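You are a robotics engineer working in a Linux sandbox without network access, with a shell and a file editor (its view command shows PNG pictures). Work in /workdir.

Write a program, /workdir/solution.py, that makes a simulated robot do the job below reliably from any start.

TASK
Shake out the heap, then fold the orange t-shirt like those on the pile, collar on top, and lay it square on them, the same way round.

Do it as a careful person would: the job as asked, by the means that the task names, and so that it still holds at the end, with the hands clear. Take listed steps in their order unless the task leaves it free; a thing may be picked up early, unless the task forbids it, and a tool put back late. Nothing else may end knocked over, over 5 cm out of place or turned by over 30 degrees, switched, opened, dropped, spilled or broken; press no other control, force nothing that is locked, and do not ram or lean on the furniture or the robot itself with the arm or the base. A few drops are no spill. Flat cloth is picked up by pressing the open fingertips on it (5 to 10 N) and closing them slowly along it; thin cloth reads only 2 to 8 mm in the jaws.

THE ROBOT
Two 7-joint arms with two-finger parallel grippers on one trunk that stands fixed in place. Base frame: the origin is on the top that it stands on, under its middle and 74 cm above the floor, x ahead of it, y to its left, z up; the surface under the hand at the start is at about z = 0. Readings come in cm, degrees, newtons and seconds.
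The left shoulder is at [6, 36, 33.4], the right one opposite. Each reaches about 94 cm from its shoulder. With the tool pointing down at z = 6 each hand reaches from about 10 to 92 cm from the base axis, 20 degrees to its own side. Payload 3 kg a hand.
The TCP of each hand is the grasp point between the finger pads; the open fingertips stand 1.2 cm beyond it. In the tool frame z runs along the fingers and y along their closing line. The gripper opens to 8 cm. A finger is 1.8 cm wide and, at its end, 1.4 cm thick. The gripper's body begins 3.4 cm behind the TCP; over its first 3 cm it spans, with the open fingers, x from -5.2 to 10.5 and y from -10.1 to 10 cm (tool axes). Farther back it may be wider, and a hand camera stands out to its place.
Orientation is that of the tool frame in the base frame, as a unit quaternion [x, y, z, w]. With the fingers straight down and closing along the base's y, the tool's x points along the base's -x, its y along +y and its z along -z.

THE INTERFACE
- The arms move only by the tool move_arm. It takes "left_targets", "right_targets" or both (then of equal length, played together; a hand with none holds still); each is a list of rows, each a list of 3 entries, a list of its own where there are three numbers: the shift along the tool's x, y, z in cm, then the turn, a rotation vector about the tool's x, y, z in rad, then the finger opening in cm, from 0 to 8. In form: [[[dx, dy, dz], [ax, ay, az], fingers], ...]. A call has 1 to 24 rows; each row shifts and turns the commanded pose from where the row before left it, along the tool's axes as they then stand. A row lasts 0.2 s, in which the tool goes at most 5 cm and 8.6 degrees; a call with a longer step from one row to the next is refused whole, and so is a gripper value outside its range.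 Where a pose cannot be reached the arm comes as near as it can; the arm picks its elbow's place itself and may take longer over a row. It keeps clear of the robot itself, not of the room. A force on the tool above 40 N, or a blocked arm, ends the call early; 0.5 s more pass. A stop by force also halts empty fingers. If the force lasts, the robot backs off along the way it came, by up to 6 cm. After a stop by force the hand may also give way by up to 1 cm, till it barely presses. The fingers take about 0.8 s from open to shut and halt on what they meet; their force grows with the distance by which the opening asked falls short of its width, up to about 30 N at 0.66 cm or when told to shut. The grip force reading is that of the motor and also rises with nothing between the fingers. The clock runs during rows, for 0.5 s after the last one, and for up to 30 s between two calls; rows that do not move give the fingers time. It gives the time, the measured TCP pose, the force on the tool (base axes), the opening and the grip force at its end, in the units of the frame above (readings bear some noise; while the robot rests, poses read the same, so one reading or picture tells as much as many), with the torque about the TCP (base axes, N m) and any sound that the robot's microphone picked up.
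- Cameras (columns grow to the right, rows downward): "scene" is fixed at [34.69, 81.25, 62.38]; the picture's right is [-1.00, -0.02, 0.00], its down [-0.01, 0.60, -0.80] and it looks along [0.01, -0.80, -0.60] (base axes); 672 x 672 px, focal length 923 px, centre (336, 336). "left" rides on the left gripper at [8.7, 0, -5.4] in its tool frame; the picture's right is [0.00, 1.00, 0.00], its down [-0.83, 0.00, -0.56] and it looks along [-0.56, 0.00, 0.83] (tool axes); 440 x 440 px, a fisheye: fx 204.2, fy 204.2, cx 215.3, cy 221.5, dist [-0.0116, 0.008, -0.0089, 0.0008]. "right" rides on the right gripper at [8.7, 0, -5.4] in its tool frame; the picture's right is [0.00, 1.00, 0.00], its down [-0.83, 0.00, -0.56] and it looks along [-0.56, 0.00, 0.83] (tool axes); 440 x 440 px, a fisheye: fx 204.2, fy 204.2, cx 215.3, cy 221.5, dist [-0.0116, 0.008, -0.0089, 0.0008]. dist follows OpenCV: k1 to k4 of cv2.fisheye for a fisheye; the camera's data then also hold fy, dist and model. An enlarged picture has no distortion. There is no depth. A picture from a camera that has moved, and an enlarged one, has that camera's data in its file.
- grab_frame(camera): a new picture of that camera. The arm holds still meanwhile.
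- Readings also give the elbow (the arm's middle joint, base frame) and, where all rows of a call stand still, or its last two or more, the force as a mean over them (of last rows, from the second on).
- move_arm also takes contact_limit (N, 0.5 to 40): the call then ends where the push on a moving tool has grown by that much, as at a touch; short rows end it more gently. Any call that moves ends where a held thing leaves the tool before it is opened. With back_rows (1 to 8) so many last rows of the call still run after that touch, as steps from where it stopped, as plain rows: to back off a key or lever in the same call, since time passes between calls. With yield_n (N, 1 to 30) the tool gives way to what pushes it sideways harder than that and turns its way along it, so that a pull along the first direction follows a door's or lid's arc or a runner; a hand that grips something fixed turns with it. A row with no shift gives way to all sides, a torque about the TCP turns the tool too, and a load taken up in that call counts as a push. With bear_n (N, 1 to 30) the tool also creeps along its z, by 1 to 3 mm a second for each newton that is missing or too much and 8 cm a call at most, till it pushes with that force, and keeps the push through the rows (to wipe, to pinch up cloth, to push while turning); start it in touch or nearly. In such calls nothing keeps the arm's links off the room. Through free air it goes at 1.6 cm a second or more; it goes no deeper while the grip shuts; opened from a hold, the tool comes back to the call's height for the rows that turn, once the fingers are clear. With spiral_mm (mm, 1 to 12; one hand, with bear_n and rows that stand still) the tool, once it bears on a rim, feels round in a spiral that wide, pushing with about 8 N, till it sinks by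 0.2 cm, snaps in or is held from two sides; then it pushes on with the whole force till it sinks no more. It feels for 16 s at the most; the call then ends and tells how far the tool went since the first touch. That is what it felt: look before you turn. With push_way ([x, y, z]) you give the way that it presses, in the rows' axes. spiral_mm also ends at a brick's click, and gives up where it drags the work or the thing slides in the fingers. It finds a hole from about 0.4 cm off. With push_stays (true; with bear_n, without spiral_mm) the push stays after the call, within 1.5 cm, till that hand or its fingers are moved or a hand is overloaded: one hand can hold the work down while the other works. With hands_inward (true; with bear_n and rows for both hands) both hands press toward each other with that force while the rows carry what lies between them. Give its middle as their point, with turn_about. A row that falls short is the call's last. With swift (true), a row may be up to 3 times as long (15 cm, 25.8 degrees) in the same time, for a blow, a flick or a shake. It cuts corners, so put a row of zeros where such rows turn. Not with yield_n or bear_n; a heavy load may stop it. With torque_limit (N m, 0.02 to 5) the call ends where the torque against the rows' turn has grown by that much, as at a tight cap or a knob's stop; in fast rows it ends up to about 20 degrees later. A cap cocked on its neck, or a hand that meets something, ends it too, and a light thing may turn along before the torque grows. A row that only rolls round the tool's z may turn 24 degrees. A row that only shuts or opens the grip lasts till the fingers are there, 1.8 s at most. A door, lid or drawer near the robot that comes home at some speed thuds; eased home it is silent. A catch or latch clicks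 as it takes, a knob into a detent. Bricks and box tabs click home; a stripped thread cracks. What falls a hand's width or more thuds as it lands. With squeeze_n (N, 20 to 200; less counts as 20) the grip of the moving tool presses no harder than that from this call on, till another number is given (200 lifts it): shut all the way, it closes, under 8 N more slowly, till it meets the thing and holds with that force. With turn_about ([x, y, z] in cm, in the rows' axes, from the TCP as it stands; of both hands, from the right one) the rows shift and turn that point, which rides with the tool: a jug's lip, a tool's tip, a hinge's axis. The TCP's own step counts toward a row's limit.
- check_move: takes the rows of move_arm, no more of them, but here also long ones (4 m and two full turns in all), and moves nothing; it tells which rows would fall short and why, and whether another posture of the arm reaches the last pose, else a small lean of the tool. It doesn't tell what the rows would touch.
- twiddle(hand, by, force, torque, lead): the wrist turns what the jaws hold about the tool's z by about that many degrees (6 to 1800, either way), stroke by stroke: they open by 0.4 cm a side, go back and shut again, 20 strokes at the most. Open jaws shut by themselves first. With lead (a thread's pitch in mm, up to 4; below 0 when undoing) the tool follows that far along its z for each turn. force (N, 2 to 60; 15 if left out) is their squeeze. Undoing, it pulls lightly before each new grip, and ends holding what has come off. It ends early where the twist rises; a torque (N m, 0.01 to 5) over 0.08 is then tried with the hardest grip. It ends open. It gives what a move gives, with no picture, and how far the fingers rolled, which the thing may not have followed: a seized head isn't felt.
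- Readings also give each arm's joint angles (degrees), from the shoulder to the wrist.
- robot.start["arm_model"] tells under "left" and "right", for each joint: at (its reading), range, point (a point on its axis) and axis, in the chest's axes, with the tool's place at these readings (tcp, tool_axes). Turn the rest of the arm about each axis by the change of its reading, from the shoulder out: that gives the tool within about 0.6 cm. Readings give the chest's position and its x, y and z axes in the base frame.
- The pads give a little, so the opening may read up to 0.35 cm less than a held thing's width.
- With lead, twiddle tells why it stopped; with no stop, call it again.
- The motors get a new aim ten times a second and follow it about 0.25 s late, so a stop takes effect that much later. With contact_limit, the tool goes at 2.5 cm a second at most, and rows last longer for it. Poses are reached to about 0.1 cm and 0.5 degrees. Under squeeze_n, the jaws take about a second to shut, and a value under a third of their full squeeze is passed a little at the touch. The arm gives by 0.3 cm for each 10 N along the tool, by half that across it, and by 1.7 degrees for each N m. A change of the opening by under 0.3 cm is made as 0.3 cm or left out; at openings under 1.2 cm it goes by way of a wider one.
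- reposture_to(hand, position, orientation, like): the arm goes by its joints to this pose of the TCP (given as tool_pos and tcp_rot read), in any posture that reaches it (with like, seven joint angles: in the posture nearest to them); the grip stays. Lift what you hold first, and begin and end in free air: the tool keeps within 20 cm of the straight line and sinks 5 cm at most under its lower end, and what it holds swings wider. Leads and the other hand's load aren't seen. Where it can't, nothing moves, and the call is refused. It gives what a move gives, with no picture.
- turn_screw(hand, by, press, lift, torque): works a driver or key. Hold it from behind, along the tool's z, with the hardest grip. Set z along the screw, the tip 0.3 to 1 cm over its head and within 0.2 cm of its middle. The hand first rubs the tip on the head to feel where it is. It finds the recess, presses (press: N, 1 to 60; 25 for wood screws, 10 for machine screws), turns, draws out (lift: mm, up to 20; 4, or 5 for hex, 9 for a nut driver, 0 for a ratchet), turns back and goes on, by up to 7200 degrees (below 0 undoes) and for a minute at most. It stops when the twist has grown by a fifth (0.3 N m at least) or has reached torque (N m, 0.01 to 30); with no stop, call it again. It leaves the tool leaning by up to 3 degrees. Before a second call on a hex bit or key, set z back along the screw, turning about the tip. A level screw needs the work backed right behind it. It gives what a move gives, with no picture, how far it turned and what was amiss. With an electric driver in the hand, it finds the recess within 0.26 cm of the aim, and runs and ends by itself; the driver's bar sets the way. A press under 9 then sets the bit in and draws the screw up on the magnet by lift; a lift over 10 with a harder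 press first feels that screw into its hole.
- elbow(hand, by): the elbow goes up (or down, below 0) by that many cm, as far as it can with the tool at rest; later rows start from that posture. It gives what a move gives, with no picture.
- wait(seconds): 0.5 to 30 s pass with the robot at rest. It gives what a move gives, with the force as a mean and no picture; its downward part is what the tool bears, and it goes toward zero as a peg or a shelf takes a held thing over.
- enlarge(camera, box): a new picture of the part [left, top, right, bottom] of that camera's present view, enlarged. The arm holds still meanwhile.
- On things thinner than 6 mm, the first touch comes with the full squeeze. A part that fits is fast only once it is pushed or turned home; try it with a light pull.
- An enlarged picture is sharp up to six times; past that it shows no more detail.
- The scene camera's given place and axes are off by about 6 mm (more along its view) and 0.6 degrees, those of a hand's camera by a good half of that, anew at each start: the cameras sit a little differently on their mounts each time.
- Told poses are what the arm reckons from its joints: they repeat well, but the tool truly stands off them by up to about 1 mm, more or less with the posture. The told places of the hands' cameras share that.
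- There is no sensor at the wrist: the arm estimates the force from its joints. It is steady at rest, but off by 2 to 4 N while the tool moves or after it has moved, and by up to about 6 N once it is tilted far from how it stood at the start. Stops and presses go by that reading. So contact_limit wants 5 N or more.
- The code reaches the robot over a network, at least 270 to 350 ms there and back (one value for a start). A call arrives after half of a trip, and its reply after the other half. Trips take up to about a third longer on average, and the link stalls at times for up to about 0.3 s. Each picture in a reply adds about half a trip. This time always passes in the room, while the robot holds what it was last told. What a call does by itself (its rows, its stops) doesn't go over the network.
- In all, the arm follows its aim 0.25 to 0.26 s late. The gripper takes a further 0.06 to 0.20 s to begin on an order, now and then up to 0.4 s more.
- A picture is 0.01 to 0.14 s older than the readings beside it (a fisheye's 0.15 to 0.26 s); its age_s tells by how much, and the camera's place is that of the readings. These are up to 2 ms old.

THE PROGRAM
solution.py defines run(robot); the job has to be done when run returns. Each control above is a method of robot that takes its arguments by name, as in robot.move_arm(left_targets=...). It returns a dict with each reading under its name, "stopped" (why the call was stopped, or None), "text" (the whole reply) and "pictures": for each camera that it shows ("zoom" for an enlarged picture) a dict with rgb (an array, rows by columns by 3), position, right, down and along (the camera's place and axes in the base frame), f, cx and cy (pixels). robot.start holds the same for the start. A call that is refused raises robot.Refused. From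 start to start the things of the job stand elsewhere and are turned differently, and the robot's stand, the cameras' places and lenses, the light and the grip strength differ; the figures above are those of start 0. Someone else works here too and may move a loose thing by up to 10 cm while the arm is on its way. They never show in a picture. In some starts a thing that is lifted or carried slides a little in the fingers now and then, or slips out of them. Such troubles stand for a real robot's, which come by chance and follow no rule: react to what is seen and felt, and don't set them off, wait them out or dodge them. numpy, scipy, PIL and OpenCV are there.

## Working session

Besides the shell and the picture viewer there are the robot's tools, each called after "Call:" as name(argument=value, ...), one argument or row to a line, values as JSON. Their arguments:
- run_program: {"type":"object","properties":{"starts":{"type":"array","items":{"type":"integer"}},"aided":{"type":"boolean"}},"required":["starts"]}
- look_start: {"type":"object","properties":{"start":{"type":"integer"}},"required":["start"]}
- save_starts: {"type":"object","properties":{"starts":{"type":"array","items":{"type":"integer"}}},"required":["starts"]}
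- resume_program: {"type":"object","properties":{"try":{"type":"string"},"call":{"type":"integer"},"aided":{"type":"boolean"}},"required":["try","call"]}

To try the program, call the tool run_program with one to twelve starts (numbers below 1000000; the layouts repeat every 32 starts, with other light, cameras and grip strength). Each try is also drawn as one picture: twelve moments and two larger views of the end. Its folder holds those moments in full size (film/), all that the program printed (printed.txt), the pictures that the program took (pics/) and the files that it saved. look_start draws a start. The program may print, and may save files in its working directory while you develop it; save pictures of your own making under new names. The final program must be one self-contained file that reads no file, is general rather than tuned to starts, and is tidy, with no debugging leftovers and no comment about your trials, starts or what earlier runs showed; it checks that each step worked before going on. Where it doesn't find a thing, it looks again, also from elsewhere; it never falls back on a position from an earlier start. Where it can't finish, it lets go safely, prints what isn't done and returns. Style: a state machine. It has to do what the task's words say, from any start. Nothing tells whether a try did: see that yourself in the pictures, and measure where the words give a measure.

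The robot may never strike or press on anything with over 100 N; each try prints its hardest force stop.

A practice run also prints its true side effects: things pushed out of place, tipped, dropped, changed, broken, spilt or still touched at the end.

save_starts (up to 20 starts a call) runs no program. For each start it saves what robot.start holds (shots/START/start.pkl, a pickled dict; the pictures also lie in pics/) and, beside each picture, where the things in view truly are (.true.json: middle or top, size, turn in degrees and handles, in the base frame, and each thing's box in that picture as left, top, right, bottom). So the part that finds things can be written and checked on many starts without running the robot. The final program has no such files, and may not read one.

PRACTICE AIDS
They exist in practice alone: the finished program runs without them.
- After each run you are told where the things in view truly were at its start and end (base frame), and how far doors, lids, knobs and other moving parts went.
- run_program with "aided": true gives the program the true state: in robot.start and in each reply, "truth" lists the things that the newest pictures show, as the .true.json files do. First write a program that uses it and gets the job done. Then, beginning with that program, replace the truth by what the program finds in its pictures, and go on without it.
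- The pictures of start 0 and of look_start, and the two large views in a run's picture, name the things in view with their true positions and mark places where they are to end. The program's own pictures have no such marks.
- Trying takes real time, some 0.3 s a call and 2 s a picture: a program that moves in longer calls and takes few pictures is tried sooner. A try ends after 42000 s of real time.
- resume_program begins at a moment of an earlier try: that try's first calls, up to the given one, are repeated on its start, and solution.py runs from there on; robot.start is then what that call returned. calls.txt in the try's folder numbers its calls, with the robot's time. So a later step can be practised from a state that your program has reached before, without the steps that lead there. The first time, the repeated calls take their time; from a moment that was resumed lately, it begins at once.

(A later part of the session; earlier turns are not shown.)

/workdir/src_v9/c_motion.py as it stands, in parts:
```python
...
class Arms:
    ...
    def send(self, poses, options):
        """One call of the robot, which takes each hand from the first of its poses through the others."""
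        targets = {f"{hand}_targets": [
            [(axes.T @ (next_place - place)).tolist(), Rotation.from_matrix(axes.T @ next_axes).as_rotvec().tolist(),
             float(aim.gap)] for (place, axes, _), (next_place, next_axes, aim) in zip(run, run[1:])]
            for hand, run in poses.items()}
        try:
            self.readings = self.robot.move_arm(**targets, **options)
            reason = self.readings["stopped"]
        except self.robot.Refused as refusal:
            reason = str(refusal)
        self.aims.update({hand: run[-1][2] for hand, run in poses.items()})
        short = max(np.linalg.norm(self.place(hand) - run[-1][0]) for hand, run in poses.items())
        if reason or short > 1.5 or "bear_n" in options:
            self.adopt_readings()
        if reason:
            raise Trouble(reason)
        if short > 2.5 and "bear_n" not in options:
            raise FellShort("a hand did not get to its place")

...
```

Call:
run_program(
  starts=[512,513,514,515,516,517,518,519,520,521,522,523],
  aided=true,
)

```text
start 512: the program ran to its end; ended at 229 s after 95 calls; force stops 0; side effects: none; picture: runs/030_start512/film.png
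truly, at the start (base frame, cm): orange t-shirt middle [42.1, 31.9, 3.2], its own corners (two of the hem, then the upper outer ends) [[34.2, 28.2, 0.2], [40.9, 31.9, 0.1], [49.0, 23.3, 0.1], [34.6, 37.5, 0.1]], the middle of its top edge [51.4, 31.3, 0.2], 21% lying open
truly, at the end (base frame, cm): orange t-shirt middle [32.4, -35.6, 5.7], its own corners (two of the hem, then the upper outer ends) [[40.2, -31.1, 5.1], [40.7, -38.5, 5.4], [35.5, -39.1, 7.1], [37.9, -32.8, 6.5]], the middle of its top edge [44.0, -34.1, 4.3], 27% lying open; folded teal t-shirt middle [34.3, -35.7, 3.1], turned -80.0 degrees; folded white t-shirt middle [34.2, -34.7, 1.0], turned -83.0 degrees; flowerpot middle [43.0, -64.5, 4.5], turned 180.0 degrees
The shirt lies folded on the pile.
survey@0 inspect@6 hang@9 inspect@18 shake_open@21 inspect@30 spread_out@34 inspect_sides@44 fold_side@47 inspect_sides@55 fold_side@58 inspect_sides@65 fold_hem@68 inspect_packet@75 stack@81 check@90 t 227.8 real 4460

start 513: the program ran to its end; ended at 333 s after 127 calls; force stops 0; side effects: none; picture: runs/030_start513/film.png
truly, at the start (base frame, cm): orange t-shirt middle [42.3, 29.1, 3.2], its own corners (two of the hem, then the upper outer ends) [[33.8, 27.2, 0.2], [41.1, 29.3, 0.1], [47.2, 19.2, 0.1], [36.2, 36.2, 0.1]], the middle of its top edge [51.2, 26.5, 0.2], 21% lying open
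truly, at the end (base frame, cm): orange t-shirt middle [40.0, -6.2, 1.9], its own corners (two of the hem, then the upper outer ends) [[37.8, -0.1, 1.5], [45.2, 5.8, 0.2], [42.9, 9.9, 1.5], [40.0, -9.7, 1.2]], the middle of its top edge [36.1, -4.2, 2.0], 30% lying open; folded teal t-shirt middle [31.7, -38.0, 3.1], turned -92.0 degrees; folded white t-shirt middle [31.5, -37.9, 1.0], turned -95.0 degrees; flowerpot middle [43.0, -64.5, 4.5], turned 180.0 degrees; pink peg middle [31.0, -67.5, 0.8], turned 10.0 degrees; yellow peg middle [30.5, -60.5, 0.8], turned -10.0 degrees
survey@0 inspect@6 hang@10 inspect@20 shake_open@24 inspect@33 spread_out@38 inspect_sides@48 fold_side@52 inspect_sides@60 fold_side@63 inspect_sides@70 fold_hem@74 inspect_packet@82 stack@88 check@96 stack@101 check@110 hang@116 inspect@127 t 332.6 real 5946

start 514: the program ran to its end; ended at 283 s after 115 calls; force stops 0; side effects: none; picture: runs/030_start514/film.png
truly, at the start (base frame, cm): orange t-shirt middle [39.1, 34.7, 3.2], its own corners (two of the hem, then the upper outer ends) [[30.4, 36.1, 0.2], [38.0, 35.4, 0.1], [40.0, 23.8, 0.1], [36.1, 43.6, 0.1]], the middle of its top edge [46.4, 29.0, 0.2], 21% lying open
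truly, at the end (base frame, cm): orange t-shirt middle [38.3, -37.6, 5.7], its own corners (two of the hem, then the upper outer ends) [[44.4, -32.1, 4.4], [46.9, -42.8, 5.3], [43.3, -40.8, 6.7], [39.0, -31.6, 6.4]], the middle of its top edge [48.8, -32.2, 4.3], 27% lying open; folded teal t-shirt middle [39.4, -37.8, 3.1], turned -66.0 degrees; folded white t-shirt middle [39.1, -37.6, 1.0], turned -69.0 degrees; flowerpot middle [43.0, -64.5, 4.5], turned 180.0 degrees
The shirt lies folded on the pile.
survey@0 inspect@6 hang@9 inspect@18 shake_open@21 inspect@30 shake_open@33 inspect@42 spread_out@45 inspect_sides@55 fold_side@60 inspect_sides@68 fold_side@73 inspect_sides@80 fold_hem@84 inspect_packet@92 stack@98 check@107 t 281.8 real 4892

start 515: the program ran to its end; ended at 241 s after 98 calls; force stops 0; side effects: none; picture: runs/030_start515/film.png
truly, at the start (base frame, cm): orange t-shirt middle [50.8, 26.2, 3.2], its own corners (two of the hem, then the upper outer ends) [[42.8, 22.7, 0.2], [49.6, 26.2, 0.1], [57.5, 17.4, 0.1], [43.6, 32.1, 0.1]], the middle of its top edge [60.1, 25.3, 0.2], 21% lying open
truly, at the end (base frame, cm): orange t-shirt middle [51.5, -37.3, 5.8], its own corners (two of the hem, then the upper outer ends) [[60.5, -34.4, 4.8], [58.9, -42.7, 6.0], [50.6, -43.3, 6.5], [55.8, -33.2, 5.8]], the middle of its top edge [62.4, -38.4, 4.3], 26% lying open; folded teal t-shirt middle [52.4, -36.4, 3.1], turned -103.0 degrees; folded white t-shirt middle [52.3, -36.3, 1.0], turned -105.0 degrees; flowerpot middle [53.0, -64.5, 4.5], turned 180.0 degrees
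The shirt lies folded on the pile.
survey@0 inspect@6 hang@9 inspect@19 shake_open@23 inspect@32 spread_out@36 inspect_sides@46 fold_side@50 inspect_sides@58 fold_side@61 inspect_sides@69 fold_hem@72 inspect_packet@79 stack@86 check@95 t 239.3 real 4644

start 516: the program ran to its end; ended at 302 s after 116 calls; force stops 0; side effects: none; picture: runs/030_start516/film.png
truly, at the start (base frame, cm): orange t-shirt middle [48.4, 32.6, 3.2], its own corners (two of the hem, then the upper outer ends) [[39.8, 30.9, 0.2], [47.2, 32.9, 0.1], [53.1, 22.7, 0.1], [42.5, 39.9, 0.1]], the middle of its top edge [57.3, 29.9, 0.2], 20% lying open
truly, at the end (base frame, cm): orange t-shirt middle [42.9, -37.5, 5.5], its own corners (two of the hem, then the upper outer ends) [[52.5, -39.1, 5.6], [53.7, -42.9, 4.4], [42.8, -41.9, 5.7], [46.9, -33.1, 5.1]], the middle of its top edge [53.2, -39.7, 5.7], 25% lying open; folded teal t-shirt middle [42.1, -37.2, 3.1], turned -100.0 degrees; folded white t-shirt middle [41.9, -37.2, 1.0], turned -103.0 degrees; flowerpot middle [48.0, -59.5, 4.5], turned -180.0 degrees; yellow peg middle [35.5, -55.5, 0.8], turned -10.0 degrees
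The shirt lies folded on the pile.
survey@0 inspect@6 hang@9 inspect@19 shake_open@22 inspect@31 spread_out@35 inspect_sides@45 fold_side@49 inspect_sides@57 fold_side@60 inspect_sides@68 fold_hem@71 inspect_packet@79 stack@88 check@96 stack@100 check@111 t 300.4 real 5392

start 517: the program ran to its end; ended at 232 s after 98 calls; force stops 0; side effects: none; picture: runs/030_start517/film.png
truly, at the start (base frame, cm): orange t-shirt middle [33.2, 31.4, 3.2], its own corners (two of the hem, then the upper outer ends) [[25.0, 28.4, 0.2], [32.0, 31.5, 0.1], [39.3, 22.3, 0.1], [26.3, 37.7, 0.1]], the middle of its top edge [42.4, 30.0, 0.2], 20% lying open
truly, at the end (base frame, cm): orange t-shirt middle [35.2, -44.3, 5.7], its own corners (two of the hem, then the upper outer ends) [[44.9, -40.9, 4.6], [42.9, -52.5, 6.3], [36.3, -49.8, 5.7], [37.9, -38.1, 5.2]], the middle of its top edge [44.9, -48.1, 4.3], 26% lying open; folded teal t-shirt middle [37.4, -44.1, 3.1], turned -99.0 degrees; folded white t-shirt middle [37.3, -44.3, 1.0], turned -101.0 degrees; flowerpot middle [43.0, -64.5, 4.5], turned 180.0 degrees; yellow peg middle [30.5, -60.5, 0.8], turned -10.0 degrees; pink peg middle [31.0, -67.5, 0.8], turned 10.0 degrees
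The shirt lies folded on the pile.
survey@0 inspect@6 hang@9 inspect@18 shake_open@21 inspect@30 spread_out@33 inspect_sides@43 fold_side@47 inspect_sides@55 fold_side@60 inspect_sides@67 fold_hem@70 inspect_packet@77 stack@83 check@93 t 231.1 real 4544

start 518: the program ran to its end; ended at 307 s after 129 calls; force stops 0; side effects: none; picture: runs/030_start518/film.png
truly, at the start (base frame, cm): orange t-shirt middle [55.6, 32.2, 3.2], its own corners (two of the hem, then the upper outer ends) [[46.8, 32.3, 0.2], [54.5, 32.7, 0.1], [58.1, 21.5, 0.1], [51.3, 40.5, 0.1]], the middle of its top edge [63.7, 27.7, 0.2], 21% lying open
truly, at the end (base frame, cm): orange t-shirt middle [30.8, -46.3, 5.6], its own corners (two of the hem, then the upper outer ends) [[41.2, -41.1, 4.9], [41.9, -46.7, 4.7], [31.9, -46.7, 4.6], [30.4, -39.9, 5.0]], the middle of its top edge [40.2, -42.5, 5.9], 24% lying open; folded teal t-shirt middle [35.5, -45.2, 3.1], turned -77.0 degrees; folded white t-shirt middle [35.4, -44.3, 1.0], turned -80.0 degrees; yellow peg middle [40.5, -60.5, 0.8], turned -10.0 degrees; flowerpot middle [53.0, -64.5, 4.5], turned 180.0 degrees; pink peg middle [41.0, -67.5, 0.8], turned 10.0 degrees
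stack: a pinch caught too little cloth
stack: a pinch caught too little cloth
survey@0 inspect@5 hang@8 inspect@18 shake_open@22 inspect@31 spread_out@34 inspect_sides@44 fold_side@48 inspect_sides@56 fold_side@59 inspect_sides@66 fold_hem@70 inspect_packet@78 stack@88 check@96 stack@103 recover@109 check@112 stack@116 recover@121 check@124 stack@129 t 305.8 real 5336

start 519: the program ran to its end; ended at 227 s after 99 calls; force stops 0; side effects: none; picture: runs/030_start519/film.png
truly, at the start (base frame, cm): orange t-shirt middle [44.8, 46.2, 3.2], its own corners (two of the hem, then the upper outer ends) [[36.1, 45.4, 0.2], [43.7, 46.6, 0.1], [48.4, 35.8, 0.1], [39.7, 54.0, 0.1]], the middle of its top edge [53.4, 42.5, 0.2], 21% lying open; folded teal t-shirt middle [42.3, -34.1, 3.1], turned -104.0 degrees; folded white t-shirt middle [42.2, -33.9, 1.0], turned -106.0 degrees
truly, at the end (base frame, cm): orange t-shirt middle [41.8, -34.5, 5.9], its own corners (two of the hem, then the upper outer ends) [[51.1, -33.2, 4.7], [47.8, -40.0, 6.9], [41.5, -38.6, 6.3], [43.5, -29.6, 5.0]], the middle of its top edge [53.0, -35.7, 4.3], 25% lying open; folded teal t-shirt middle [42.3, -34.1, 3.1], turned -104.0 degrees; folded white t-shirt middle [42.2, -33.9, 1.0], turned -106.0 degrees; flowerpot middle [43.0, -54.5, 4.5], turned -180.0 degrees; yellow peg middle [30.5, -50.5, 0.8], turned -10.0 degrees
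The shirt lies folded on the pile.
survey@0 inspect@6 hang@9 inspect@19 shake_open@23 inspect@32 spread_out@35 inspect_sides@45 fold_side@49 inspect_sides@57 fold_side@60 inspect_sides@68 fold_hem@71 inspect_packet@79 stack@84 check@94 t 225.8 real 4227

start 520: the program ran to its end; ended at 240 s after 98 calls; force stops 0; side effects: none; picture: runs/030_start520/film.png
truly, at the start (base frame, cm): orange t-shirt middle [42.3, 37.8, 3.2], its own corners (two of the hem, then the upper outer ends) [[33.7, 35.8, 0.2], [41.0, 38.0, 0.1], [47.3, 28.0, 0.1], [36.1, 44.9, 0.1]], the middle of its top edge [51.2, 35.3, 0.2], 21% lying open
truly, at the end (base frame, cm): orange t-shirt middle [28.3, -37.9, 5.5], its own corners (two of the hem, then the upper outer ends) [[35.8, -30.2, 5.5], [39.3, -36.7, 4.6], [34.6, -40.3, 5.1], [27.2, -35.1, 6.1]], the middle of its top edge [37.9, -33.0, 4.7], 26% lying open; folded teal t-shirt middle [30.9, -36.0, 3.1], turned -71.0 degrees; folded white t-shirt middle [30.7, -35.4, 1.0], turned -74.0 degrees; yellow peg middle [35.5, -55.5, 0.8], turned -10.0 degrees; flowerpot middle [48.0, -59.5, 4.5], turned -180.0 degrees
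The shirt lies folded on the pile.
survey@0 inspect@6 hang@9 inspect@18 shake_open@21 inspect@30 spread_out@33 inspect_sides@43 fold_side@48 inspect_sides@57 fold_side@61 inspect_sides@68 fold_hem@72 inspect_packet@80 stack@85 check@94 t 239.2 real 4665

start 521: the program ran to its end; ended at 347 s after 158 calls; force stops 1, the hardest at 51 N; side effects: none; picture: runs/030_start521/film.png
truly, at the start (base frame, cm): orange t-shirt middle [30.5, 31.9, 3.2], its own corners (two of the hem, then the upper outer ends) [[22.9, 27.6, 0.2], [29.3, 31.8, 0.1], [38.0, 23.9, 0.1], [22.6, 37.0, 0.1]], the middle of its top edge [39.8, 32.0, 0.2], 21% lying open
truly, at the end (base frame, cm): orange t-shirt middle [27.7, -42.2, 5.8], its own corners (two of the hem, then the upper outer ends) [[34.5, -34.5, 5.3], [38.6, -41.6, 4.8], [28.9, -43.4, 5.4], [25.5, -36.1, 6.2]], the middle of its top edge [36.6, -35.2, 4.3], 27% lying open; folded teal t-shirt middle [30.8, -42.1, 3.1], turned -70.0 degrees; folded white t-shirt middle [30.6, -41.7, 1.0], turned -72.0 degrees; flowerpot middle [33.0, -64.5, 4.5], turned 180.0 degrees; yellow peg middle [20.5, -60.5, 0.8], turned -10.0 degrees
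fold_side: stopped in row 7 (left hand): the arm was blocked (forearm on the robot's body); the commanded pose is now the measured one
The shirt lies folded on the pile.
survey@0 inspect@6 hang@10 inspect@20 shake_open@24 inspect@33 spread_out@36 inspect_sides@47 fold_side@55 inspect_sides@63 fold_side@66 recover@72 inspect_sides@76 fold_side@81 inspect_sides@89 draw_in@111 inspect_sides@123 fold_hem@126 inspect_packet@133 stack@145 check@153 t 345.9 real 5128

start 522: the program ran to its end; ended at 277 s after 117 calls; force stops 0; side effects: none; picture: runs/030_start522/film.png
truly, at the start (base frame, cm): orange t-shirt middle [31.2, 38.5, 3.2], its own corners (two of the hem, then the upper outer ends) [[22.8, 35.8, 0.2], [29.9, 38.6, 0.1], [37.0, 29.2, 0.1], [24.5, 45.0, 0.1]], the middle of its top edge [40.3, 36.8, 0.2], 20% lying open
truly, at the end (base frame, cm): orange t-shirt middle [30.5, -36.2, 5.7], its own corners (two of the hem, then the upper outer ends) [[36.6, -30.7, 5.4], [41.0, -37.2, 4.7], [35.5, -42.0, 5.2], [30.0, -30.9, 5.4]], the middle of its top edge [40.4, -31.3, 4.3], 25% lying open; folded teal t-shirt middle [33.1, -36.6, 3.1], turned -71.0 degrees; folded white t-shirt middle [32.9, -36.0, 1.0], turned -74.0 degrees; flowerpot middle [38.0, -59.5, 4.5], turned 180.0 degrees; yellow peg middle [25.5, -55.5, 0.8], turned -10.0 degrees
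The shirt lies folded on the pile.
survey@0 inspect@6 hang@9 inspect@19 shake_open@23 inspect@32 spread_out@35 inspect_sides@45 fold_side@53 inspect_sides@60 fold_side@65 inspect_sides@72 draw_in@75 inspect_sides@83 fold_hem@88 inspect_packet@95 stack@101 check@110 t 275.8 real 4800

start 523: the program ran to its end; ended at 221 s after 103 calls; force stops 0; side effects: none; picture: runs/030_start523/film.png
truly, at the start (base frame, cm): orange t-shirt middle [30.1, 30.4, 3.2], its own corners (two of the hem, then the upper outer ends) [[21.6, 32.3, 0.2], [29.1, 31.1, 0.1], [30.3, 19.4, 0.1], [27.7, 39.4, 0.1]], the middle of its top edge [37.1, 24.3, 0.2], 21% lying open
truly, at the end (base frame, cm): orange t-shirt middle [27.6, 0.1, 0.5], its own corners (two of the hem, then the upper outer ends) [[49.8, 14.7, 1.3], [49.8, -14.6, 1.2], [20.4, -16.1, 0.1], [18.5, 16.4, 0.1]], the middle of its top edge [7.9, -0.2, 0.2], 90% lying open
fold_side: a hand did not get to its place
inspect_sides: a hand did not get to its place
inspect_sides: a hand did not get to its place
inspect_sides: a hand did not get to its place
inspect_sides: a hand did not get to its place
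inspect_sides: a hand did not get to its place
inspect_sides: a hand did not get to its place
survey@0 inspect@6 hang@9 inspect@19 shake_open@22 inspect@31 spread_out@35 inspect_sides@47 spread_out@53 inspect_sides@63 fold_side@72 recover@84 inspect_sides@87 recover@93 inspect_sides@93 recover@95 inspect_sides@95 recover@97 inspect_sides@97 recover@99 inspect_sides@99 recover@101 inspect_sides@101 recover@103 t 221.0 real 2645
```

```bash
cd /workdir && python3 tools/t_check.py 030 && python3 /tmp/pk.py 030 && python3 tools/final.py 030 s=11 per=4
```

```text
tart512 95 LW 22.5 18.1 sizes [ 0.  -0.2] off [-0.4  0.9] edges [0.4 1. ] teal 0.0 excess 0.8 turn -0.2 sun [ 1.1 -0.5] collar -1.1 top 8.2
tart513 101 LW 21.0 16.3 sizes [-0.8 -1.4] off [-2.2  0.2] edges [2.6 0.9] teal 2.3 excess 0.9 turn -6.1 sun [0.4 0.5] collar False top 8.1
tart513 116 LW 17.5 14.7 sizes [-4.3 -3.1] off [ 4.  -0.3] edges [6.1 1.8] teal 5.7 excess 3.3 turn -1.7 sun False collar -0.2 top 8.6
tart514 115 LW 23.0 18.1 sizes [ 0.8 -0. ] off [0.6 0.6] edges [1.  0.6] teal 0.0 excess 0.5 turn -3.3 sun [0.6 1.3] collar 1.2 top 8.0
tart515 98 LW 22.2 17.6 sizes [ 0.3 -0.2] off [ 0.3 -0.6] edges [0.5 0.7] teal 0.0 excess 0.8 turn 1.6 sun [ 0.5 -0.1] collar False top 8.6
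tart516 100 LW 20.8 17.7 sizes [-1.2 -0.3] off [-2.1  0.2] edges [2.7 0.4] teal 2.1 excess 0.6 turn -3.0 sun [0.5 0. ] collar -0.8 top 8.2
tart516 116 LW 21.4 17.8 sizes [-0.6 -0.2] off [ 2.  -0.2] edges [2.3 0.3] teal 1.9 excess 0.5 turn -3.9 sun [-0.4  0.4] collar False top 7.9
tart517 98 LW 21.9 18.8 sizes [-0.3  0.6] off [-0.9 -0.2] edges [1.  0.5] teal 0.0 excess 1.2 turn -4.0 sun [ 0.4 -0.9] collar -2.1 top 8.0
tart518 103 LW 21.0 17.4 sizes [-1.  -0.7] off [-2.8  0.4] edges [3.3 0.7] teal 2.9 excess 0.8 turn 1.2 sun [-0.4  0.8] collar 0.8 top 8.1
tart518 116 LW 21.0 17.3 sizes [-0.9 -0.8] off [-2.9  0.5] edges [3.4 0.9] teal 2.8 excess 0.8 turn 1.4 sun [-0.6  0.6] collar False top 8.2
tart518 129 LW 21.0 17.2 sizes [-1.  -0.9] off [-3.1  0.4] edges [3.6 0.8] teal 3.0 excess 0.7 turn 1.8 sun [-1.1  0.6] collar 0.4 top 8.4
tart519 99 LW 21.9 17.3 sizes [-0.5 -1. ] off [ 0.6 -0.3] edges [0.8 0.8] teal 0.0 excess 0.6 turn 2.3 sun [1.1 0.3] collar False top 8.8
tart520 98 LW 21.8 17.3 sizes [-0.2 -0.7] off [-1.8 -0.5] edges [1.9 0.9] teal 1.6 excess 1.1 turn 3.0 sun [-0.  -0.2] collar 0.5 top 8.0
tart521 158 LW 21.9 18.2 sizes [0.1 0.3] off [-1.1  1.3] edges [1.2 1.4] teal 0.0 excess 0.4 turn 8.7 sun [0.1 1.4] collar 1.7 top 9.0
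tart522 117 LW 21.7 16.9 sizes [-0.1 -0.9] off [-0.8  1.5] edges [0.9 1.9] teal 1.8 excess 0.5 turn 2.3 sun [0.5 1.1] collar False top 8.2
512  | L 21.3 W 18.4 neck-fold 21.1 nlat 1.4 hem-neck -1.4 -1.3 hlat 2.1 foldskew -0.1 exc 0.3 fill 0.96 pl 21.5 turn -1 | L 22.5 W 18.1 neck-fold 21.9 nlat -1.8 hem-neck -3.1 -4.1 hlat -1.8 foldskew 0.1 exc 0.8 fill 0.97
513  | L 22.0 W 17.2 neck-fold 18.8 nlat -0.1 hem-neck 2.7 2.4 hlat -0.0 foldskew 0.2 exc 0.3 fill 0.97 pl 21.1 turn -1 | L 21.0 W 16.3 neck-fold 20.1 nlat 0.7 hem-neck -0.4 -0.2 hlat -0.5 foldskew -0.2 exc 0.9 fill 0.98
514  | L 21.5 W 17.9 neck-fold 20.6 nlat -1.4 hem-neck -0.0 0.1 hlat -0.7 foldskew 0.3 exc 0.5 fill 0.97 pl 21.3 turn -0 | L 23.0 W 18.1 neck-fold 21.9 nlat 1.1 hem-neck -4.0 -5.8 hlat -2.6 foldskew -0.4 exc 0.5 fill 0.95
515  | L 22.0 W 17.6 neck-fold 21.0 nlat 0.7 hem-neck 0.3 -1.0 hlat 0.6 foldskew -0.1 exc 0.8 fill 0.96 pl 21.0 turn 2 | L 22.2 W 17.6 neck-fold 21.2 nlat 0.8 hem-neck -2.5 -2.8 hlat 0.2 foldskew -0.3 exc 0.8 fill 0.96
516  | L 21.7 W 17.5 neck-fold 19.2 nlat 0.2 hem-neck 2.1 1.8 hlat -0.2 foldskew -0.1 exc 0.3 fill 0.99 pl 21.3 turn -2 | L 20.8 W 17.7 neck-fold 20.1 nlat -0.9 hem-neck 0.4 0.5 hlat 0.1 foldskew -0.6 exc 0.6 fill 0.97
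517  | L 21.3 W 18.1 neck-fold 20.1 nlat 1.2 hem-neck 1.2 1.0 hlat -0.9 foldskew -0.4 exc 0.8 fill 0.97 pl 21.5 turn -3 | L 21.9 W 18.8 neck-fold 20.2 nlat -2.0 hem-neck -1.4 -1.1 hlat -0.9 foldskew -1.2 exc 1.2 fill 0.92
518  | L 22.9 W 18.1 neck-fold 18.8 nlat -1.0 hem-neck 3.7 3.1 hlat 0.7 foldskew -0.0 exc 0.3 fill 0.96 pl 21.3 turn -0 | L 21.0 W 17.4 neck-fold 20.3 nlat 0.9 hem-neck 0.6 0.1 hlat 0.0 foldskew -0.3 exc 0.8 fill 0.97
519  | L 21.6 W 17.3 neck-fold 20.7 nlat -0.1 hem-neck 0.6 -0.4 hlat 0.7 foldskew 0.4 exc 0.6 fill 0.96 pl 21.7 turn 5 | L 21.9 W 17.3 neck-fold 21.1 nlat 0.7 hem-neck -2.3 -4.4 hlat -0.8 foldskew -0.3 exc 0.6 fill 0.99
520  | L 21.9 W 17.3 neck-fold 19.6 nlat 0.1 hem-neck 2.4 1.4 hlat -0.2 foldskew -0.2 exc 0.4 fill 0.98 pl 21.4 turn 0 | L 21.8 W 17.3 neck-fold 20.8 nlat 0.9 hem-neck -0.8 -0.2 hlat 0.7 foldskew -0.1 exc 1.1 fill 0.97
521  | L 20.9 W 17.8 neck-fold 19.8 nlat -0.6 hem-neck 0.8 0.8 hlat -1.0 foldskew 0.1 exc 0.2 fill 0.98 pl 21.5 turn 1 | L 21.9 W 18.2 neck-fold 21.0 nlat 1.7 hem-neck -1.5 -1.5 hlat -0.8 foldskew -0.3 exc 0.4 fill 0.95
522  | L 21.4 W 17.3 neck-fold 20.2 nlat -1.0 hem-neck 0.2 0.3 hlat -1.2 foldskew 0.8 exc 0.3 fill 0.96 pl 21.1 turn -0 | L 21.7 W 16.9 neck-fold 20.4 nlat 0.5 hem-neck -3.3 -1.7 hlat -1.4 foldskew 0.0 exc 0.5 fill 0.97
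523 
(1056, 1320, 3)
```

View /workdir/viz/a.png

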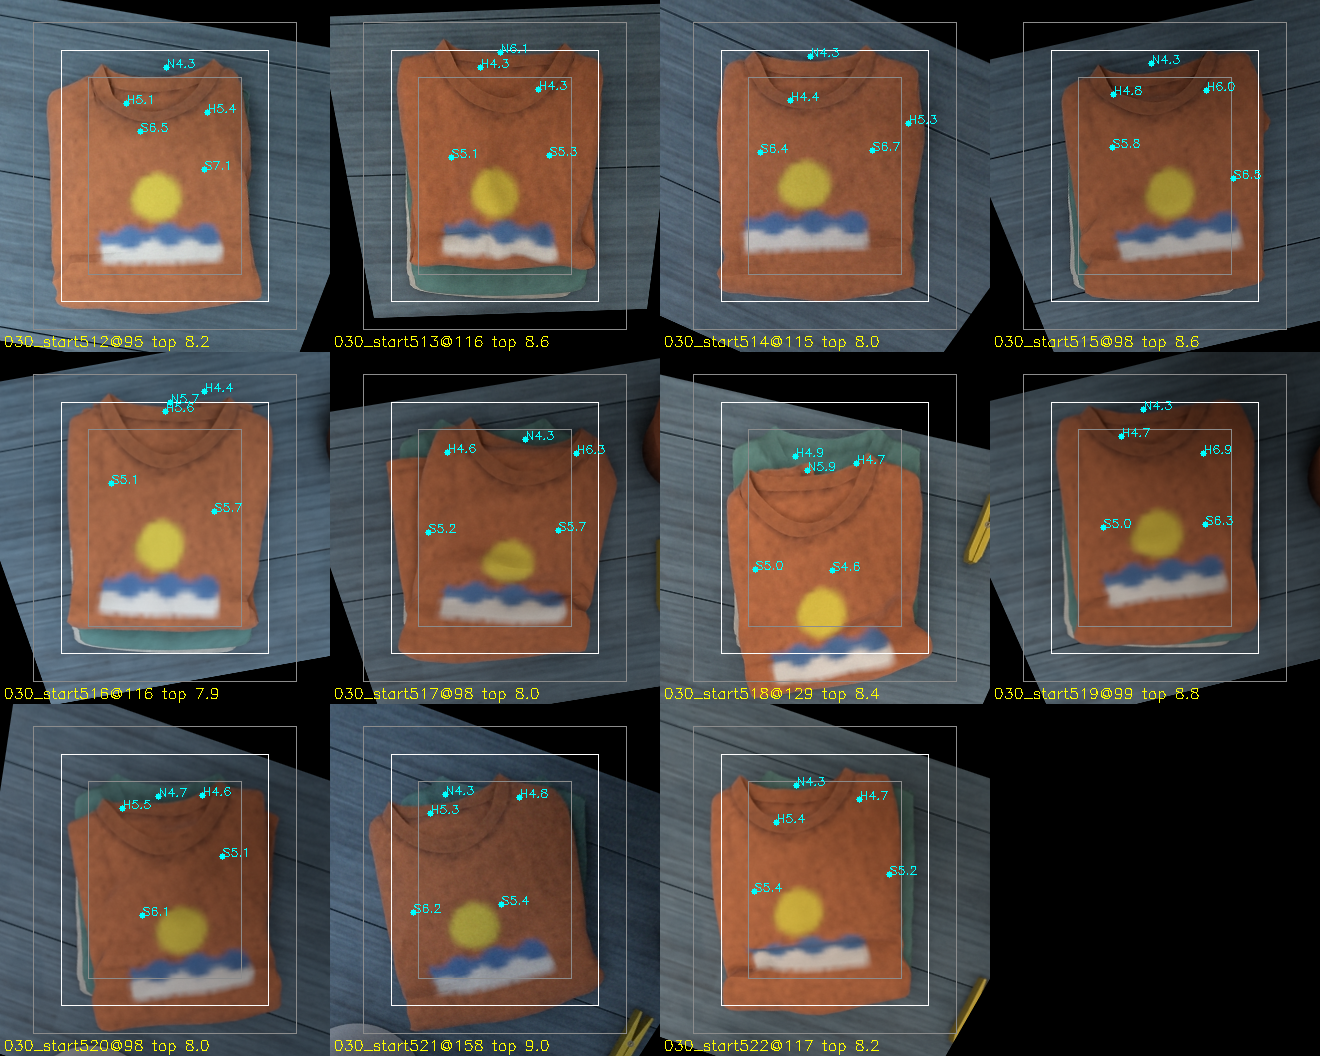

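```bash
cd /workdir && awk '$1>=46 && $1<=126' runs/030_start521/log.txt | cut -c1-290 | sed 's/move_arm/mv/' | head -75
```

```text
46 spread_out mv t=103.8 n=7 L(48.7,12.5,6.5) g3.0 F(1.8,14.7,-1.1) J(15,21,14,137,-71,28,94) R(48.8,-12.6,6.6) g3.0 F(-2.6,-13.5,3.1) J(-6,25,35,137,-78,35,96)  
47 spread_out mv t=105.2 n=3 L(48.6,11.8,12.6) g3.0 F(1.2,0.3,-1.4) J(17,12,16,140,-66,34,90) R(48.7,-11.9,12.7) g3.0 F(-1.3,2.0,0.6) J(-25,17,51,141,-46,26,66)  
48 inspect_sides mv t=107.2 n=4 L(47.1,11.0,16.2) g3.61 F(-0.4,0.4,-1.0) J(9,6,24,139,-22,38,51) R(47.1,-14.7,16.1) g3.57 F(-1.4,-0.4,0.5) J(-48,7,74,147,-20,28,42)  
49 inspect_sides mv t=110.0 n=4 L(40.9,4.7,28.6) g6.12 F(-0.9,0.1,-0.7) J(11,-7,28,131,11,63,33) R(40.7,-22.9,28.5) g6.08 F(-0.7,-0.1,-0.1) J(-29,-32,45,146,25,69,-2)  
50 inspect_sides reposture_to t=111.9 n=0 L(40.9,4.7,28.6) g6.12 F(-1.0,0.4,-0.9) J(34,-6,5,132,8,63,35) R(40.8,-22.9,28.5) g6.08 F(-0.5,-1.1,-1.0) J(-29,-32,45,146,25,69,-2)  
51 inspect_sides elbow t=113.5 n=0 L(40.9,4.7,28.6) g6.12 F(-1.0,0.4,-1.0) J(34,-6,5,132,8,63,35) R(40.8,-22.9,28.5) g6.08 F(-0.2,1.1,-1.2) J(-7,-25,26,147,14,66,8)  
52 inspect_sides mv t=115.7 n=3 L(36.2,0.1,37.9) g8.02 F(-1.1,1.0,0.1) J(43,-11,4,123,8,75,44) R(36.0,-29.0,37.8) g8.02 F(0.1,1.1,-0.4) J(-8,-41,16,146,11,84,1)  
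53 inspect_sides elbow t=117.1 n=0 L(36.2,0.1,37.9) g8.02 F(-1.0,1.2,0.1) J(43,-11,4,123,8,75,44) R(36.0,-29.0,37.9) g8.02 F(-0.8,2.0,-0.2) J(6,-40,5,146,5,82,8)  
56 fold_side mv t=123.7 n=16 L(49.8,14.3,13.1) g3.5 F(0.5,0.9,-2.4) J(40,10,-14,144,-50,20,71) R(22.6,18.3,12.9) g3.5 F(-0.1,0.4,2.5) J(30,25,39,130,-58,21,119)  
57 fold_side elbow t=125.2 n=0 L(49.7,14.3,13.1) g3.5 F(0.6,0.8,-2.5) J(40,10,-14,144,-50,20,71) R(22.6,18.3,12.9) g3.5 F(-1.5,1.3,1.5) J(46,21,23,132,-45,16,110)  
58 fold_side mv t=128.0 n=6 L(49.2,14.2,2.8) g3.5 F(0.3,1.8,0.3) J(38,27,-15,139,-56,5,79) R(22.3,18.4,2.5) g3.5 F(-1.2,0.2,1.6) J(55,36,17,120,-44,29,111)  
59 fold_side mv t=130.3 n=7 L(49.6,14.2,1.9) g3.46 F(-1.4,1.5,6.7) J(38,29,-16,138,-56,3,80) R(22.4,18.5,1.8) g3.53 F(-0.6,-2.1,7.2) J(56,37,17,119,-45,28,111)  
60 fold_side mv t=132.7 n=8 L(49.7,12.7,1.8) g0.42 F(0.8,0.6,2.0) J(38,30,-13,136,-54,6,79) R(22.5,16.9,1.9) g0.42 F(-1.9,1.8,3.0) J(55,36,16,122,-46,27,111)  
61 fold_side mv t=135.9 n=11 L(49.5,4.5,2.5) g0.42 F(-0.4,1.6,-0.1) J(51,32,-13,127,-50,23,85) R(22.3,3.7,2.6) g0.38 F(-0.7,-0.6,3.0) J(49,29,21,132,-32,48,98)  
62 fold_side mv t=138.7 n=7 L(48.0,3.5,6.5) g3.0 F(0.1,1.6,-1.9) J(52,26,-11,130,-47,28,83) R(22.0,5.6,6.6) g3.04 F(-0.9,0.4,-0.6) J(49,24,23,130,-27,54,95)  
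63 fold_side mv t=140.5 n=4 L(48.0,3.4,12.6) g3.0 F(2.0,1.5,-0.6) J(47,17,-5,130,-35,36,69) R(21.9,5.6,12.6) g3.04 F(-1.7,-0.5,-0.2) J(57,31,22,112,-27,91,95)  
64 inspect_sides mv t=144.9 n=17 L(34.7,0.5,38.0) g8.02 F(-0.3,0.6,-0.1) J(37,-14,10,125,10,75,44) R(35.8,-28.4,38.0) g8.02 F(0.4,1.5,-0.5) J(34,-45,-17,149,-10,79,25)  
67 fold_side mv t=149.1 n=10 L(21.5,-19.1,12.9) g3.5 F(0.4,-0.1,-0.7) J(52,23,22,122,-14,37,80) R(48.4,-14.6,12.8) g3.5 F(-1.9,1.4,1.4) J(61,11,-38,144,82,36,-44)  
68 fold_side mv t=153.1 n=8 L(21.3,-19.1,2.4) g3.5 F(-0.4,1.2,-1.1) J(113,43,-34,119,39,29,47) R(48.2,-14.1,2.7) g3.5 F(-0.9,0.1,0.3) J(82,38,-43,137,54,22,-3)  
69 fold_side mv t=155.3 n=7 L(21.4,-19.2,1.7) g3.53 F(-0.5,2.0,6.4) J(112,44,-34,118,40,29,47) R(48.3,-14.2,1.7) g3.5 F(-1.0,0.1,5.5) J(79,39,-41,136,56,21,-5)  
70 fold_side mv t=157.7 n=8 L(21.4,-17.6,1.5) g0.3 F(1.5,-0.8,3.5) J(112,42,-33,122,40,26,45) R(48.5,-12.7,1.7) g0.42 F(-1.4,-1.0,2.0) J(81,40,-41,134,55,22,-1)  
71 fold_side mv t=160.3 n=11 L(21.5,-17.5,1.9) g0.3 F(-0.4,-0.6,-1.1) J(111,42,-34,120,39,31,46) R(48.5,-12.7,2.7) g0.42 F(-0.4,-0.2,0.3) J(38,27,-9,137,-24,19,57)  [('left hand out of reach, approached as far as the arm can', 'row 1 (row 1: the arm would meet the other arm; short by
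72 fold_side mv t=164.2 n=11 L(22.1,-11.4,8.9) g0.3 F(-0.1,1.2,-1.8) J(137,42,-63,130,53,48,33) R(48.7,-10.1,5.1) g0.42 F(-0.8,-0.4,2.4) J(55,27,-28,141,-46,-4,82) stopped in row 7 (left hand): the arm was blocked (forearm on the robot's body); the commanded pose is now the measured 
73 recover mv t=166.2 n=5 L(21.3,-17.6,2.5) g0.3 F(-0.5,0.5,-0.9) J(118,48,-43,114,42,47,45) R(48.6,-12.7,2.8) g0.42 F(-0.3,0.6,1.1) J(33,27,-3,134,-33,26,65)  
74 recover mv t=167.3 n=1 L(21.4,-17.4,3.5) g0.3 F(-0.8,1.5,-1.4) J(118,47,-44,114,41,48,45) R(48.5,-12.7,3.7) g0.42 F(-1.3,0.9,1.2) J(33,25,-2,134,-33,27,65)  
75 recover mv t=170.3 n=7 L(21.4,-18.3,7.8) g3.04 F(0.0,0.6,-0.6) J(120,42,-47,114,36,52,48) R(48.1,-11.6,8.1) g3.0 F(0.2,-0.3,0.9) J(32,19,-0,135,-29,33,62)  
76 recover mv t=172.6 n=2 L(21.3,-18.3,13.9) g3.04 F(-0.6,1.5,-1.6) J(119,32,-46,115,25,55,54) R(48.1,-11.5,14.1) g3.0 F(-2.0,-0.5,0.5) J(30,12,3,134,-19,45,52)  
77 inspect_sides elbow t=174.2 n=0 L(21.3,-18.3,13.9) g3.04 F(0.2,1.2,-1.7) J(96,24,-22,116,8,51,66) R(48.1,-11.5,14.1) g3.0 F(-2.0,-0.4,0.6) J(30,12,3,134,-19,45,52)  
78 inspect_sides mv t=178.4 n=16 L(35.1,1.2,38.1) g8.02 F(0.2,-0.1,-0.9) J(86,-20,-34,128,-7,72,56) R(36.0,-27.7,38.1) g8.02 F(0.3,0.0,-0.6) J(2,-40,8,146,11,83,5)  
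79 inspect_sides reposture_to t=180.4 n=0 L(35.0,1.2,38.1) g8.02 F(-0.4,0.5,-0.4) J(49,-16,-1,128,4,71,47) R(36.0,-27.6,38.1) g8.02 F(0.9,1.5,-0.1) J(2,-39,8,146,11,83,5)  
82 fold_side mv t=187.8 n=24 L(25.5,-13.1,20.1) g4.6 F(0.6,-1.0,-1.0) J(63,5,5,137,-5,30,-60) R(45.1,-18.3,20.0) g4.6 F(-1.7,0.3,1.5) J(10,-8,8,151,47,40,-17)  
83 fold_side mv t=190.4 n=9 L(21.8,-18.7,13.0) g3.5 F(-0.2,-0.3,-1.2) J(61,20,12,127,-6,29,-106) R(48.7,-14.7,13.0) g3.5 F(-3.7,0.9,1.8) J(11,9,12,144,76,29,-43)  
84 fold_side mv t=192.9 n=8 L(21.6,-18.7,2.4) g3.5 F(0.6,-0.6,-0.1) J(70,35,4,121,-17,24,-95) R(48.5,-14.7,2.4) g3.5 F(-0.2,0.0,1.9) J(50,28,-16,141,32,10,8)  
85 fold_side mv t=195.2 n=7 L(21.7,-18.7,1.7) g3.5 F(0.5,1.7,7.2) J(70,36,4,121,-18,23,-95) R(48.5,-14.6,1.5) g3.5 F(-2.1,-0.5,2.9) J(48,29,-15,140,33,8,7)  
86 fold_side mv t=197.6 n=8 L(21.8,-17.1,1.8) g0.38 F(-0.2,-1.2,3.1) J(69,34,3,124,-18,21,-95) R(48.6,-13.0,1.6) g0.42 F(-1.7,-1.4,0.8) J(51,30,-16,139,31,10,10)  
87 fold_side mv t=202.1 n=14 L(23.0,1.2,2.9) g0.38 F(0.9,-0.3,-0.4) J(78,19,-12,151,-14,18,-104) R(49.3,-4.3,3.0) g0.38 F(-3.9,-0.6,2.1) J(73,37,-26,134,40,-0,17)  
88 fold_side mv t=206.0 n=7 L(22.7,0.7,6.2) g2.96 F(-0.4,0.3,-1.5) J(131,25,-55,151,30,27,-136) R(47.7,-4.3,7.2) g3.0 F(-2.7,-0.4,1.9) J(86,32,-38,138,43,5,16)  [('left hand out of reach, approached as far as the arm can', 'row 7 (row 7: the arm would meet the other arm; short by 1.1
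89 fold_side mv t=207.7 n=4 L(22.6,0.6,12.2) g2.96 F(-0.6,-0.8,-1.6) J(159,15,-87,156,19,28,-129) R(47.7,-4.3,13.3) g3.0 F(-0.6,0.8,1.6) J(89,23,-50,132,30,37,20)  
90 inspect_sides elbow t=209.1 n=0 L(22.7,0.6,12.2) g2.96 F(1.0,-0.2,-1.5) J(158,8,-89,156,4,27,-118) R(47.7,-4.3,13.3) g3.0 F(-0.8,1.4,0.9) J(89,23,-50,132,30,37,20)  
91 inspect_sides elbow t=210.7 n=0 L(22.7,0.6,12.2) g2.96 F(0.9,-0.2,-1.5) J(159,8,-89,156,4,27,-118) R(47.7,-4.3,13.3) g3.0 F(1.3,0.3,0.9) J(69,17,-31,133,16,33,30)  
92 inspect_sides mv t=212.6 n=4 L(23.5,0.7,14.6) g3.27 F(-0.3,0.0,-1.0) J(164,41,-92,152,60,49,-150) R(47.0,-5.8,14.8) g3.31 F(-0.3,2.1,0.7) J(60,10,-23,139,37,27,8)  
93 inspect_sides elbow t=213.7 n=0 L(23.6,0.7,14.6) g3.27 F(-0.2,-0.1,-0.9) J(164,41,-92,152,60,49,-150) R(47.0,-5.8,14.8) g3.31 F(-0.4,1.0,-0.1) J(60,10,-23,139,37,27,8)  [('left hand out of reach, approached as far as the arm can', 'row 1')]
94 inspect_sides mv t=215.4 n=4 L(25.1,0.7,17.7) g3.99 F(-0.6,0.0,-0.8) J(162,43,-98,149,58,59,-130) R(45.6,-8.8,17.9) g3.91 F(-1.2,0.0,-0.3) J(57,3,-25,142,29,36,11)  
95 inspect_sides elbow t=216.7 n=0 L(25.1,0.7,17.7) g3.99 F(-0.2,0.0,-0.2) J(163,37,-100,150,53,55,-127) R(45.5,-8.8,17.9) g3.91 F(-2.9,1.0,0.1) J(57,3,-25,142,29,36,11)  [('left hand out of reach, approached as far as the arm can', 'row 1')]
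96 inspect_sides mv t=218.3 n=4 L(26.7,0.7,20.9) g4.6 F(-0.1,-0.2,-1.6) J(162,43,-104,147,53,63,-106) R(44.1,-11.7,21.0) g4.52 F(-1.4,0.6,0.5) J(55,-6,-25,145,13,40,22)  
97 inspect_sides elbow t=219.5 n=0 L(26.7,0.7,20.8) g4.6 F(0.2,-0.2,-1.3) J(163,40,-105,147,50,61,-105) R(44.1,-11.7,21.0) g4.52 F(-0.2,-0.3,1.0) J(55,-6,-25,145,13,40,22)  [('left hand out of reach, approached as far as the arm can', 'row 1')]
98 inspect_sides mv t=221.1 n=4 L(28.3,0.8,24.0) g5.17 F(-1.0,-1.1,-1.1) J(158,42,-107,142,50,72,-85) R(42.6,-14.7,24.1) g5.21 F(-0.8,0.3,0.4) J(52,-11,-24,144,6,53,27)  
99 inspect_sides elbow t=222.4 n=0 L(28.2,0.8,24.0) g5.17 F(-1.1,0.2,-0.8) J(162,36,-110,143,45,67,-82) R(42.6,-14.6,24.1) g5.21 F(-0.9,-0.1,0.2) J(52,-11,-24,144,6,53,26)  [('left hand out of reach, approached as far as the arm can', 'row 1')]
100 inspect_sides mv t=224.0 n=4 L(29.8,0.8,27.1) g5.78 F(-1.3,0.1,0.2) J(156,43,-110,138,48,76,-63) R(41.2,-17.7,27.2) g5.81 F(0.2,0.4,-0.6) J(49,-18,-23,144,-2,61,31)  
101 inspect_sides elbow t=225.3 n=0 L(29.8,0.8,27.1) g5.78 F(-1.0,-0.2,0.1) J(164,32,-115,140,39,69,-56) R(41.2,-17.7,27.2) g5.81 F(0.2,0.4,-0.6) J(49,-18,-23,144,-2,62,31)  [('left hand out of reach, approached as far as the arm can', 'row 1')]
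102 inspect_sides mv t=227.0 n=4 L(31.4,0.8,30.2) g6.5 F(-0.7,-0.2,-0.1) J(152,46,-112,134,47,83,-42) R(39.8,-20.6,30.3) g6.42 F(-1.3,1.1,0.1) J(47,-26,-23,146,-6,67,31)  
103 inspect_sides elbow t=228.4 n=0 L(31.4,0.8,30.2) g6.5 F(0.1,-0.2,-0.2) J(163,32,-118,136,36,73,-33) R(39.8,-20.6,30.3) g6.42 F(-1.3,1.3,0.0) J(47,-26,-23,146,-6,67,31)  [('left hand out of reach, approached as far as the arm can', 'row 1')]
104 inspect_sides mv t=230.0 n=4 L(32.9,0.8,33.3) g7.07 F(-2.4,-0.1,0.1) J(150,44,-114,130,44,86,-18) R(38.3,-23.5,33.4) g7.11 F(-0.1,0.1,-1.0) J(44,-33,-22,146,-8,74,30)  
105 inspect_sides elbow t=231.4 n=0 L(33.0,0.9,33.4) g7.07 F(-1.6,-0.2,-0.9) J(162,31,-120,131,33,77,-9) R(38.3,-23.5,33.4) g7.11 F(0.0,-1.0,0.0) J(44,-33,-22,146,-8,74,30)  [('left hand out of reach, approached as far as the arm can', 'row 1')]
106 inspect_sides mv t=233.1 n=4 L(34.6,0.9,36.5) g7.68 F(-0.2,-0.2,-0.2) J(148,42,-115,125,42,89,5) R(36.9,-26.5,36.5) g7.71 F(-1.0,1.0,0.0) J(42,-39,-22,146,-10,80,28)  
107 inspect_sides elbow t=234.5 n=0 L(34.6,0.9,36.5) g7.68 F(-0.6,-0.7,0.1) J(163,27,-123,126,29,80,16) R(36.9,-26.5,36.5) g7.71 F(-1.1,0.9,-0.1) J(42,-39,-22,146,-10,80,28)  [('left hand out of reach, approached as far as the arm can', 'row 1')]
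108 inspect_sides mv t=235.8 n=2 L(35.3,0.9,38.1) g7.98 F(-1.3,-0.3,0.1) J(154,33,-119,123,33,86,22) R(36.1,-28.0,38.1) g8.02 F(-2.0,0.5,-0.3) J(41,-42,-22,145,-11,84,28)  
109 inspect_sides elbow t=237.1 n=0 L(35.3,0.9,38.1) g7.98 F(-0.8,0.1,-1.1) J(162,26,-124,124,27,82,28) R(36.1,-28.0,38.1) g8.02 F(-2.1,0.5,-0.3) J(41,-42,-22,145,-11,84,28)  [('left hand out of reach, approached as far as the arm can', 'row 1')]
112 draw_in elbow t=241.1 n=0 L(35.3,0.9,38.1) g7.98 F(-0.8,0.0,-1.2) J(162,26,-124,124,28,82,27) R(36.1,-28.0,38.1) g8.02 F(-1.9,0.5,-0.3) J(41,-42,-22,145,-11,84,28)  [('left hand out of reach, approached as far as the arm can', 'row 1')]
113 draw_in mv t=242.6 n=3 L(35.9,-7.1,38.0) g7.98 F(-0.5,0.9,-1.9) J(141,26,-99,111,32,84,32) R(36.0,-36.0,37.9) g8.02 F(-0.5,0.6,-0.5) J(36,-47,-28,146,-17,87,19)  
114 draw_in elbow t=244.0 n=0 L(36.0,-7.0,38.0) g7.98 F(-0.9,-0.5,-0.5) J(154,10,-105,113,17,77,43) R(36.0,-36.0,37.9) g8.02 F(-0.8,0.9,-1.8) J(36,-46,-28,146,-17,87,19)  
115 draw_in reposture_to t=245.8 n=0 L(36.0,-7.0,38.0) g7.98 F(-0.7,-0.3,-0.4) J(154,10,-105,113,17,77,43) R(36.0,-36.0,37.9) g8.02 F(-1.2,0.7,1.2) J(12,-41,-10,147,-6,84,6)  
116 draw_in reposture_to t=249.8 n=0 L(35.9,-7.0,37.9) g7.98 F(-1.8,-0.6,-1.0) J(54,-2,-2,113,8,76,50) R(36.0,-36.0,37.9) g8.02 F(-0.8,1.1,1.1) J(12,-41,-10,147,-6,84,6)  
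117 draw_in mv t=252.7 n=10 L(44.5,7.9,13.1) g4.98 F(1.1,-0.3,-0.6) J(46,9,-10,143,37,29,-29) R(42.5,-7.5,13.0) g5.02 F(-0.8,0.7,-0.6) J(31,7,6,146,34,26,38)  
118 draw_in mv t=254.6 n=5 L(44.6,8.4,3.5) g4.98 F(0.8,-0.4,0.4) J(42,24,-5,138,42,19,-33) R(43.0,-8.9,4.0) g5.02 F(0.2,0.9,0.8) J(22,23,11,140,62,25,5)  
119 draw_in mv t=256.8 n=7 L(44.4,8.1,1.9) g4.98 F(-1.6,0.8,8.8) J(42,27,-3,137,43,18,-34) R(42.8,-8.2,2.4) g4.98 F(-2.0,-2.3,11.1) J(22,26,12,138,63,24,5)  
120 draw_in mv t=259.7 n=8 L(44.1,7.7,1.6) g0.46 F(-1.0,-1.3,1.4) J(42,28,-3,137,44,17,-33) R(43.2,-7.3,1.9) g0.46 F(-2.2,-1.5,2.8) J(23,28,13,137,64,23,4)  
121 draw_in mv t=262.0 n=7 L(33.1,7.2,3.2) g0.46 F(-1.0,-0.7,1.2) J(44,19,2,148,47,24,-32) R(32.4,-5.8,3.2) g0.27 F(-0.5,1.2,1.1) J(21,22,19,147,74,30,0)  
122 draw_in mv t=264.4 n=7 L(34.3,8.0,7.4) g3.0 F(-0.6,-0.5,-0.7) J(45,11,-2,150,39,29,-26) R(34.0,-8.0,6.9) g3.04 F(-1.8,-0.1,-1.6) J(19,14,17,150,66,36,6)  
123 draw_in mv t=265.8 n=2 L(34.3,8.0,13.5) g3.0 F(-0.8,-0.7,-1.1) J(44,0,-4,152,30,37,-16) R(33.9,-8.0,12.9) g3.04 F(-0.2,0.8,0.1) J(19,2,16,153,60,42,15)  
124 inspect_sides mv t=268.7 n=9 L(35.8,0.9,38.0) g8.02 F(-1.4,0.0,-1.3) J(46,-13,1,125,7,75,44) R(36.0,-28.1,38.0) g8.02 F(-0.6,0.6,-0.7) J(10,-40,0,147,7,82,9)  
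```

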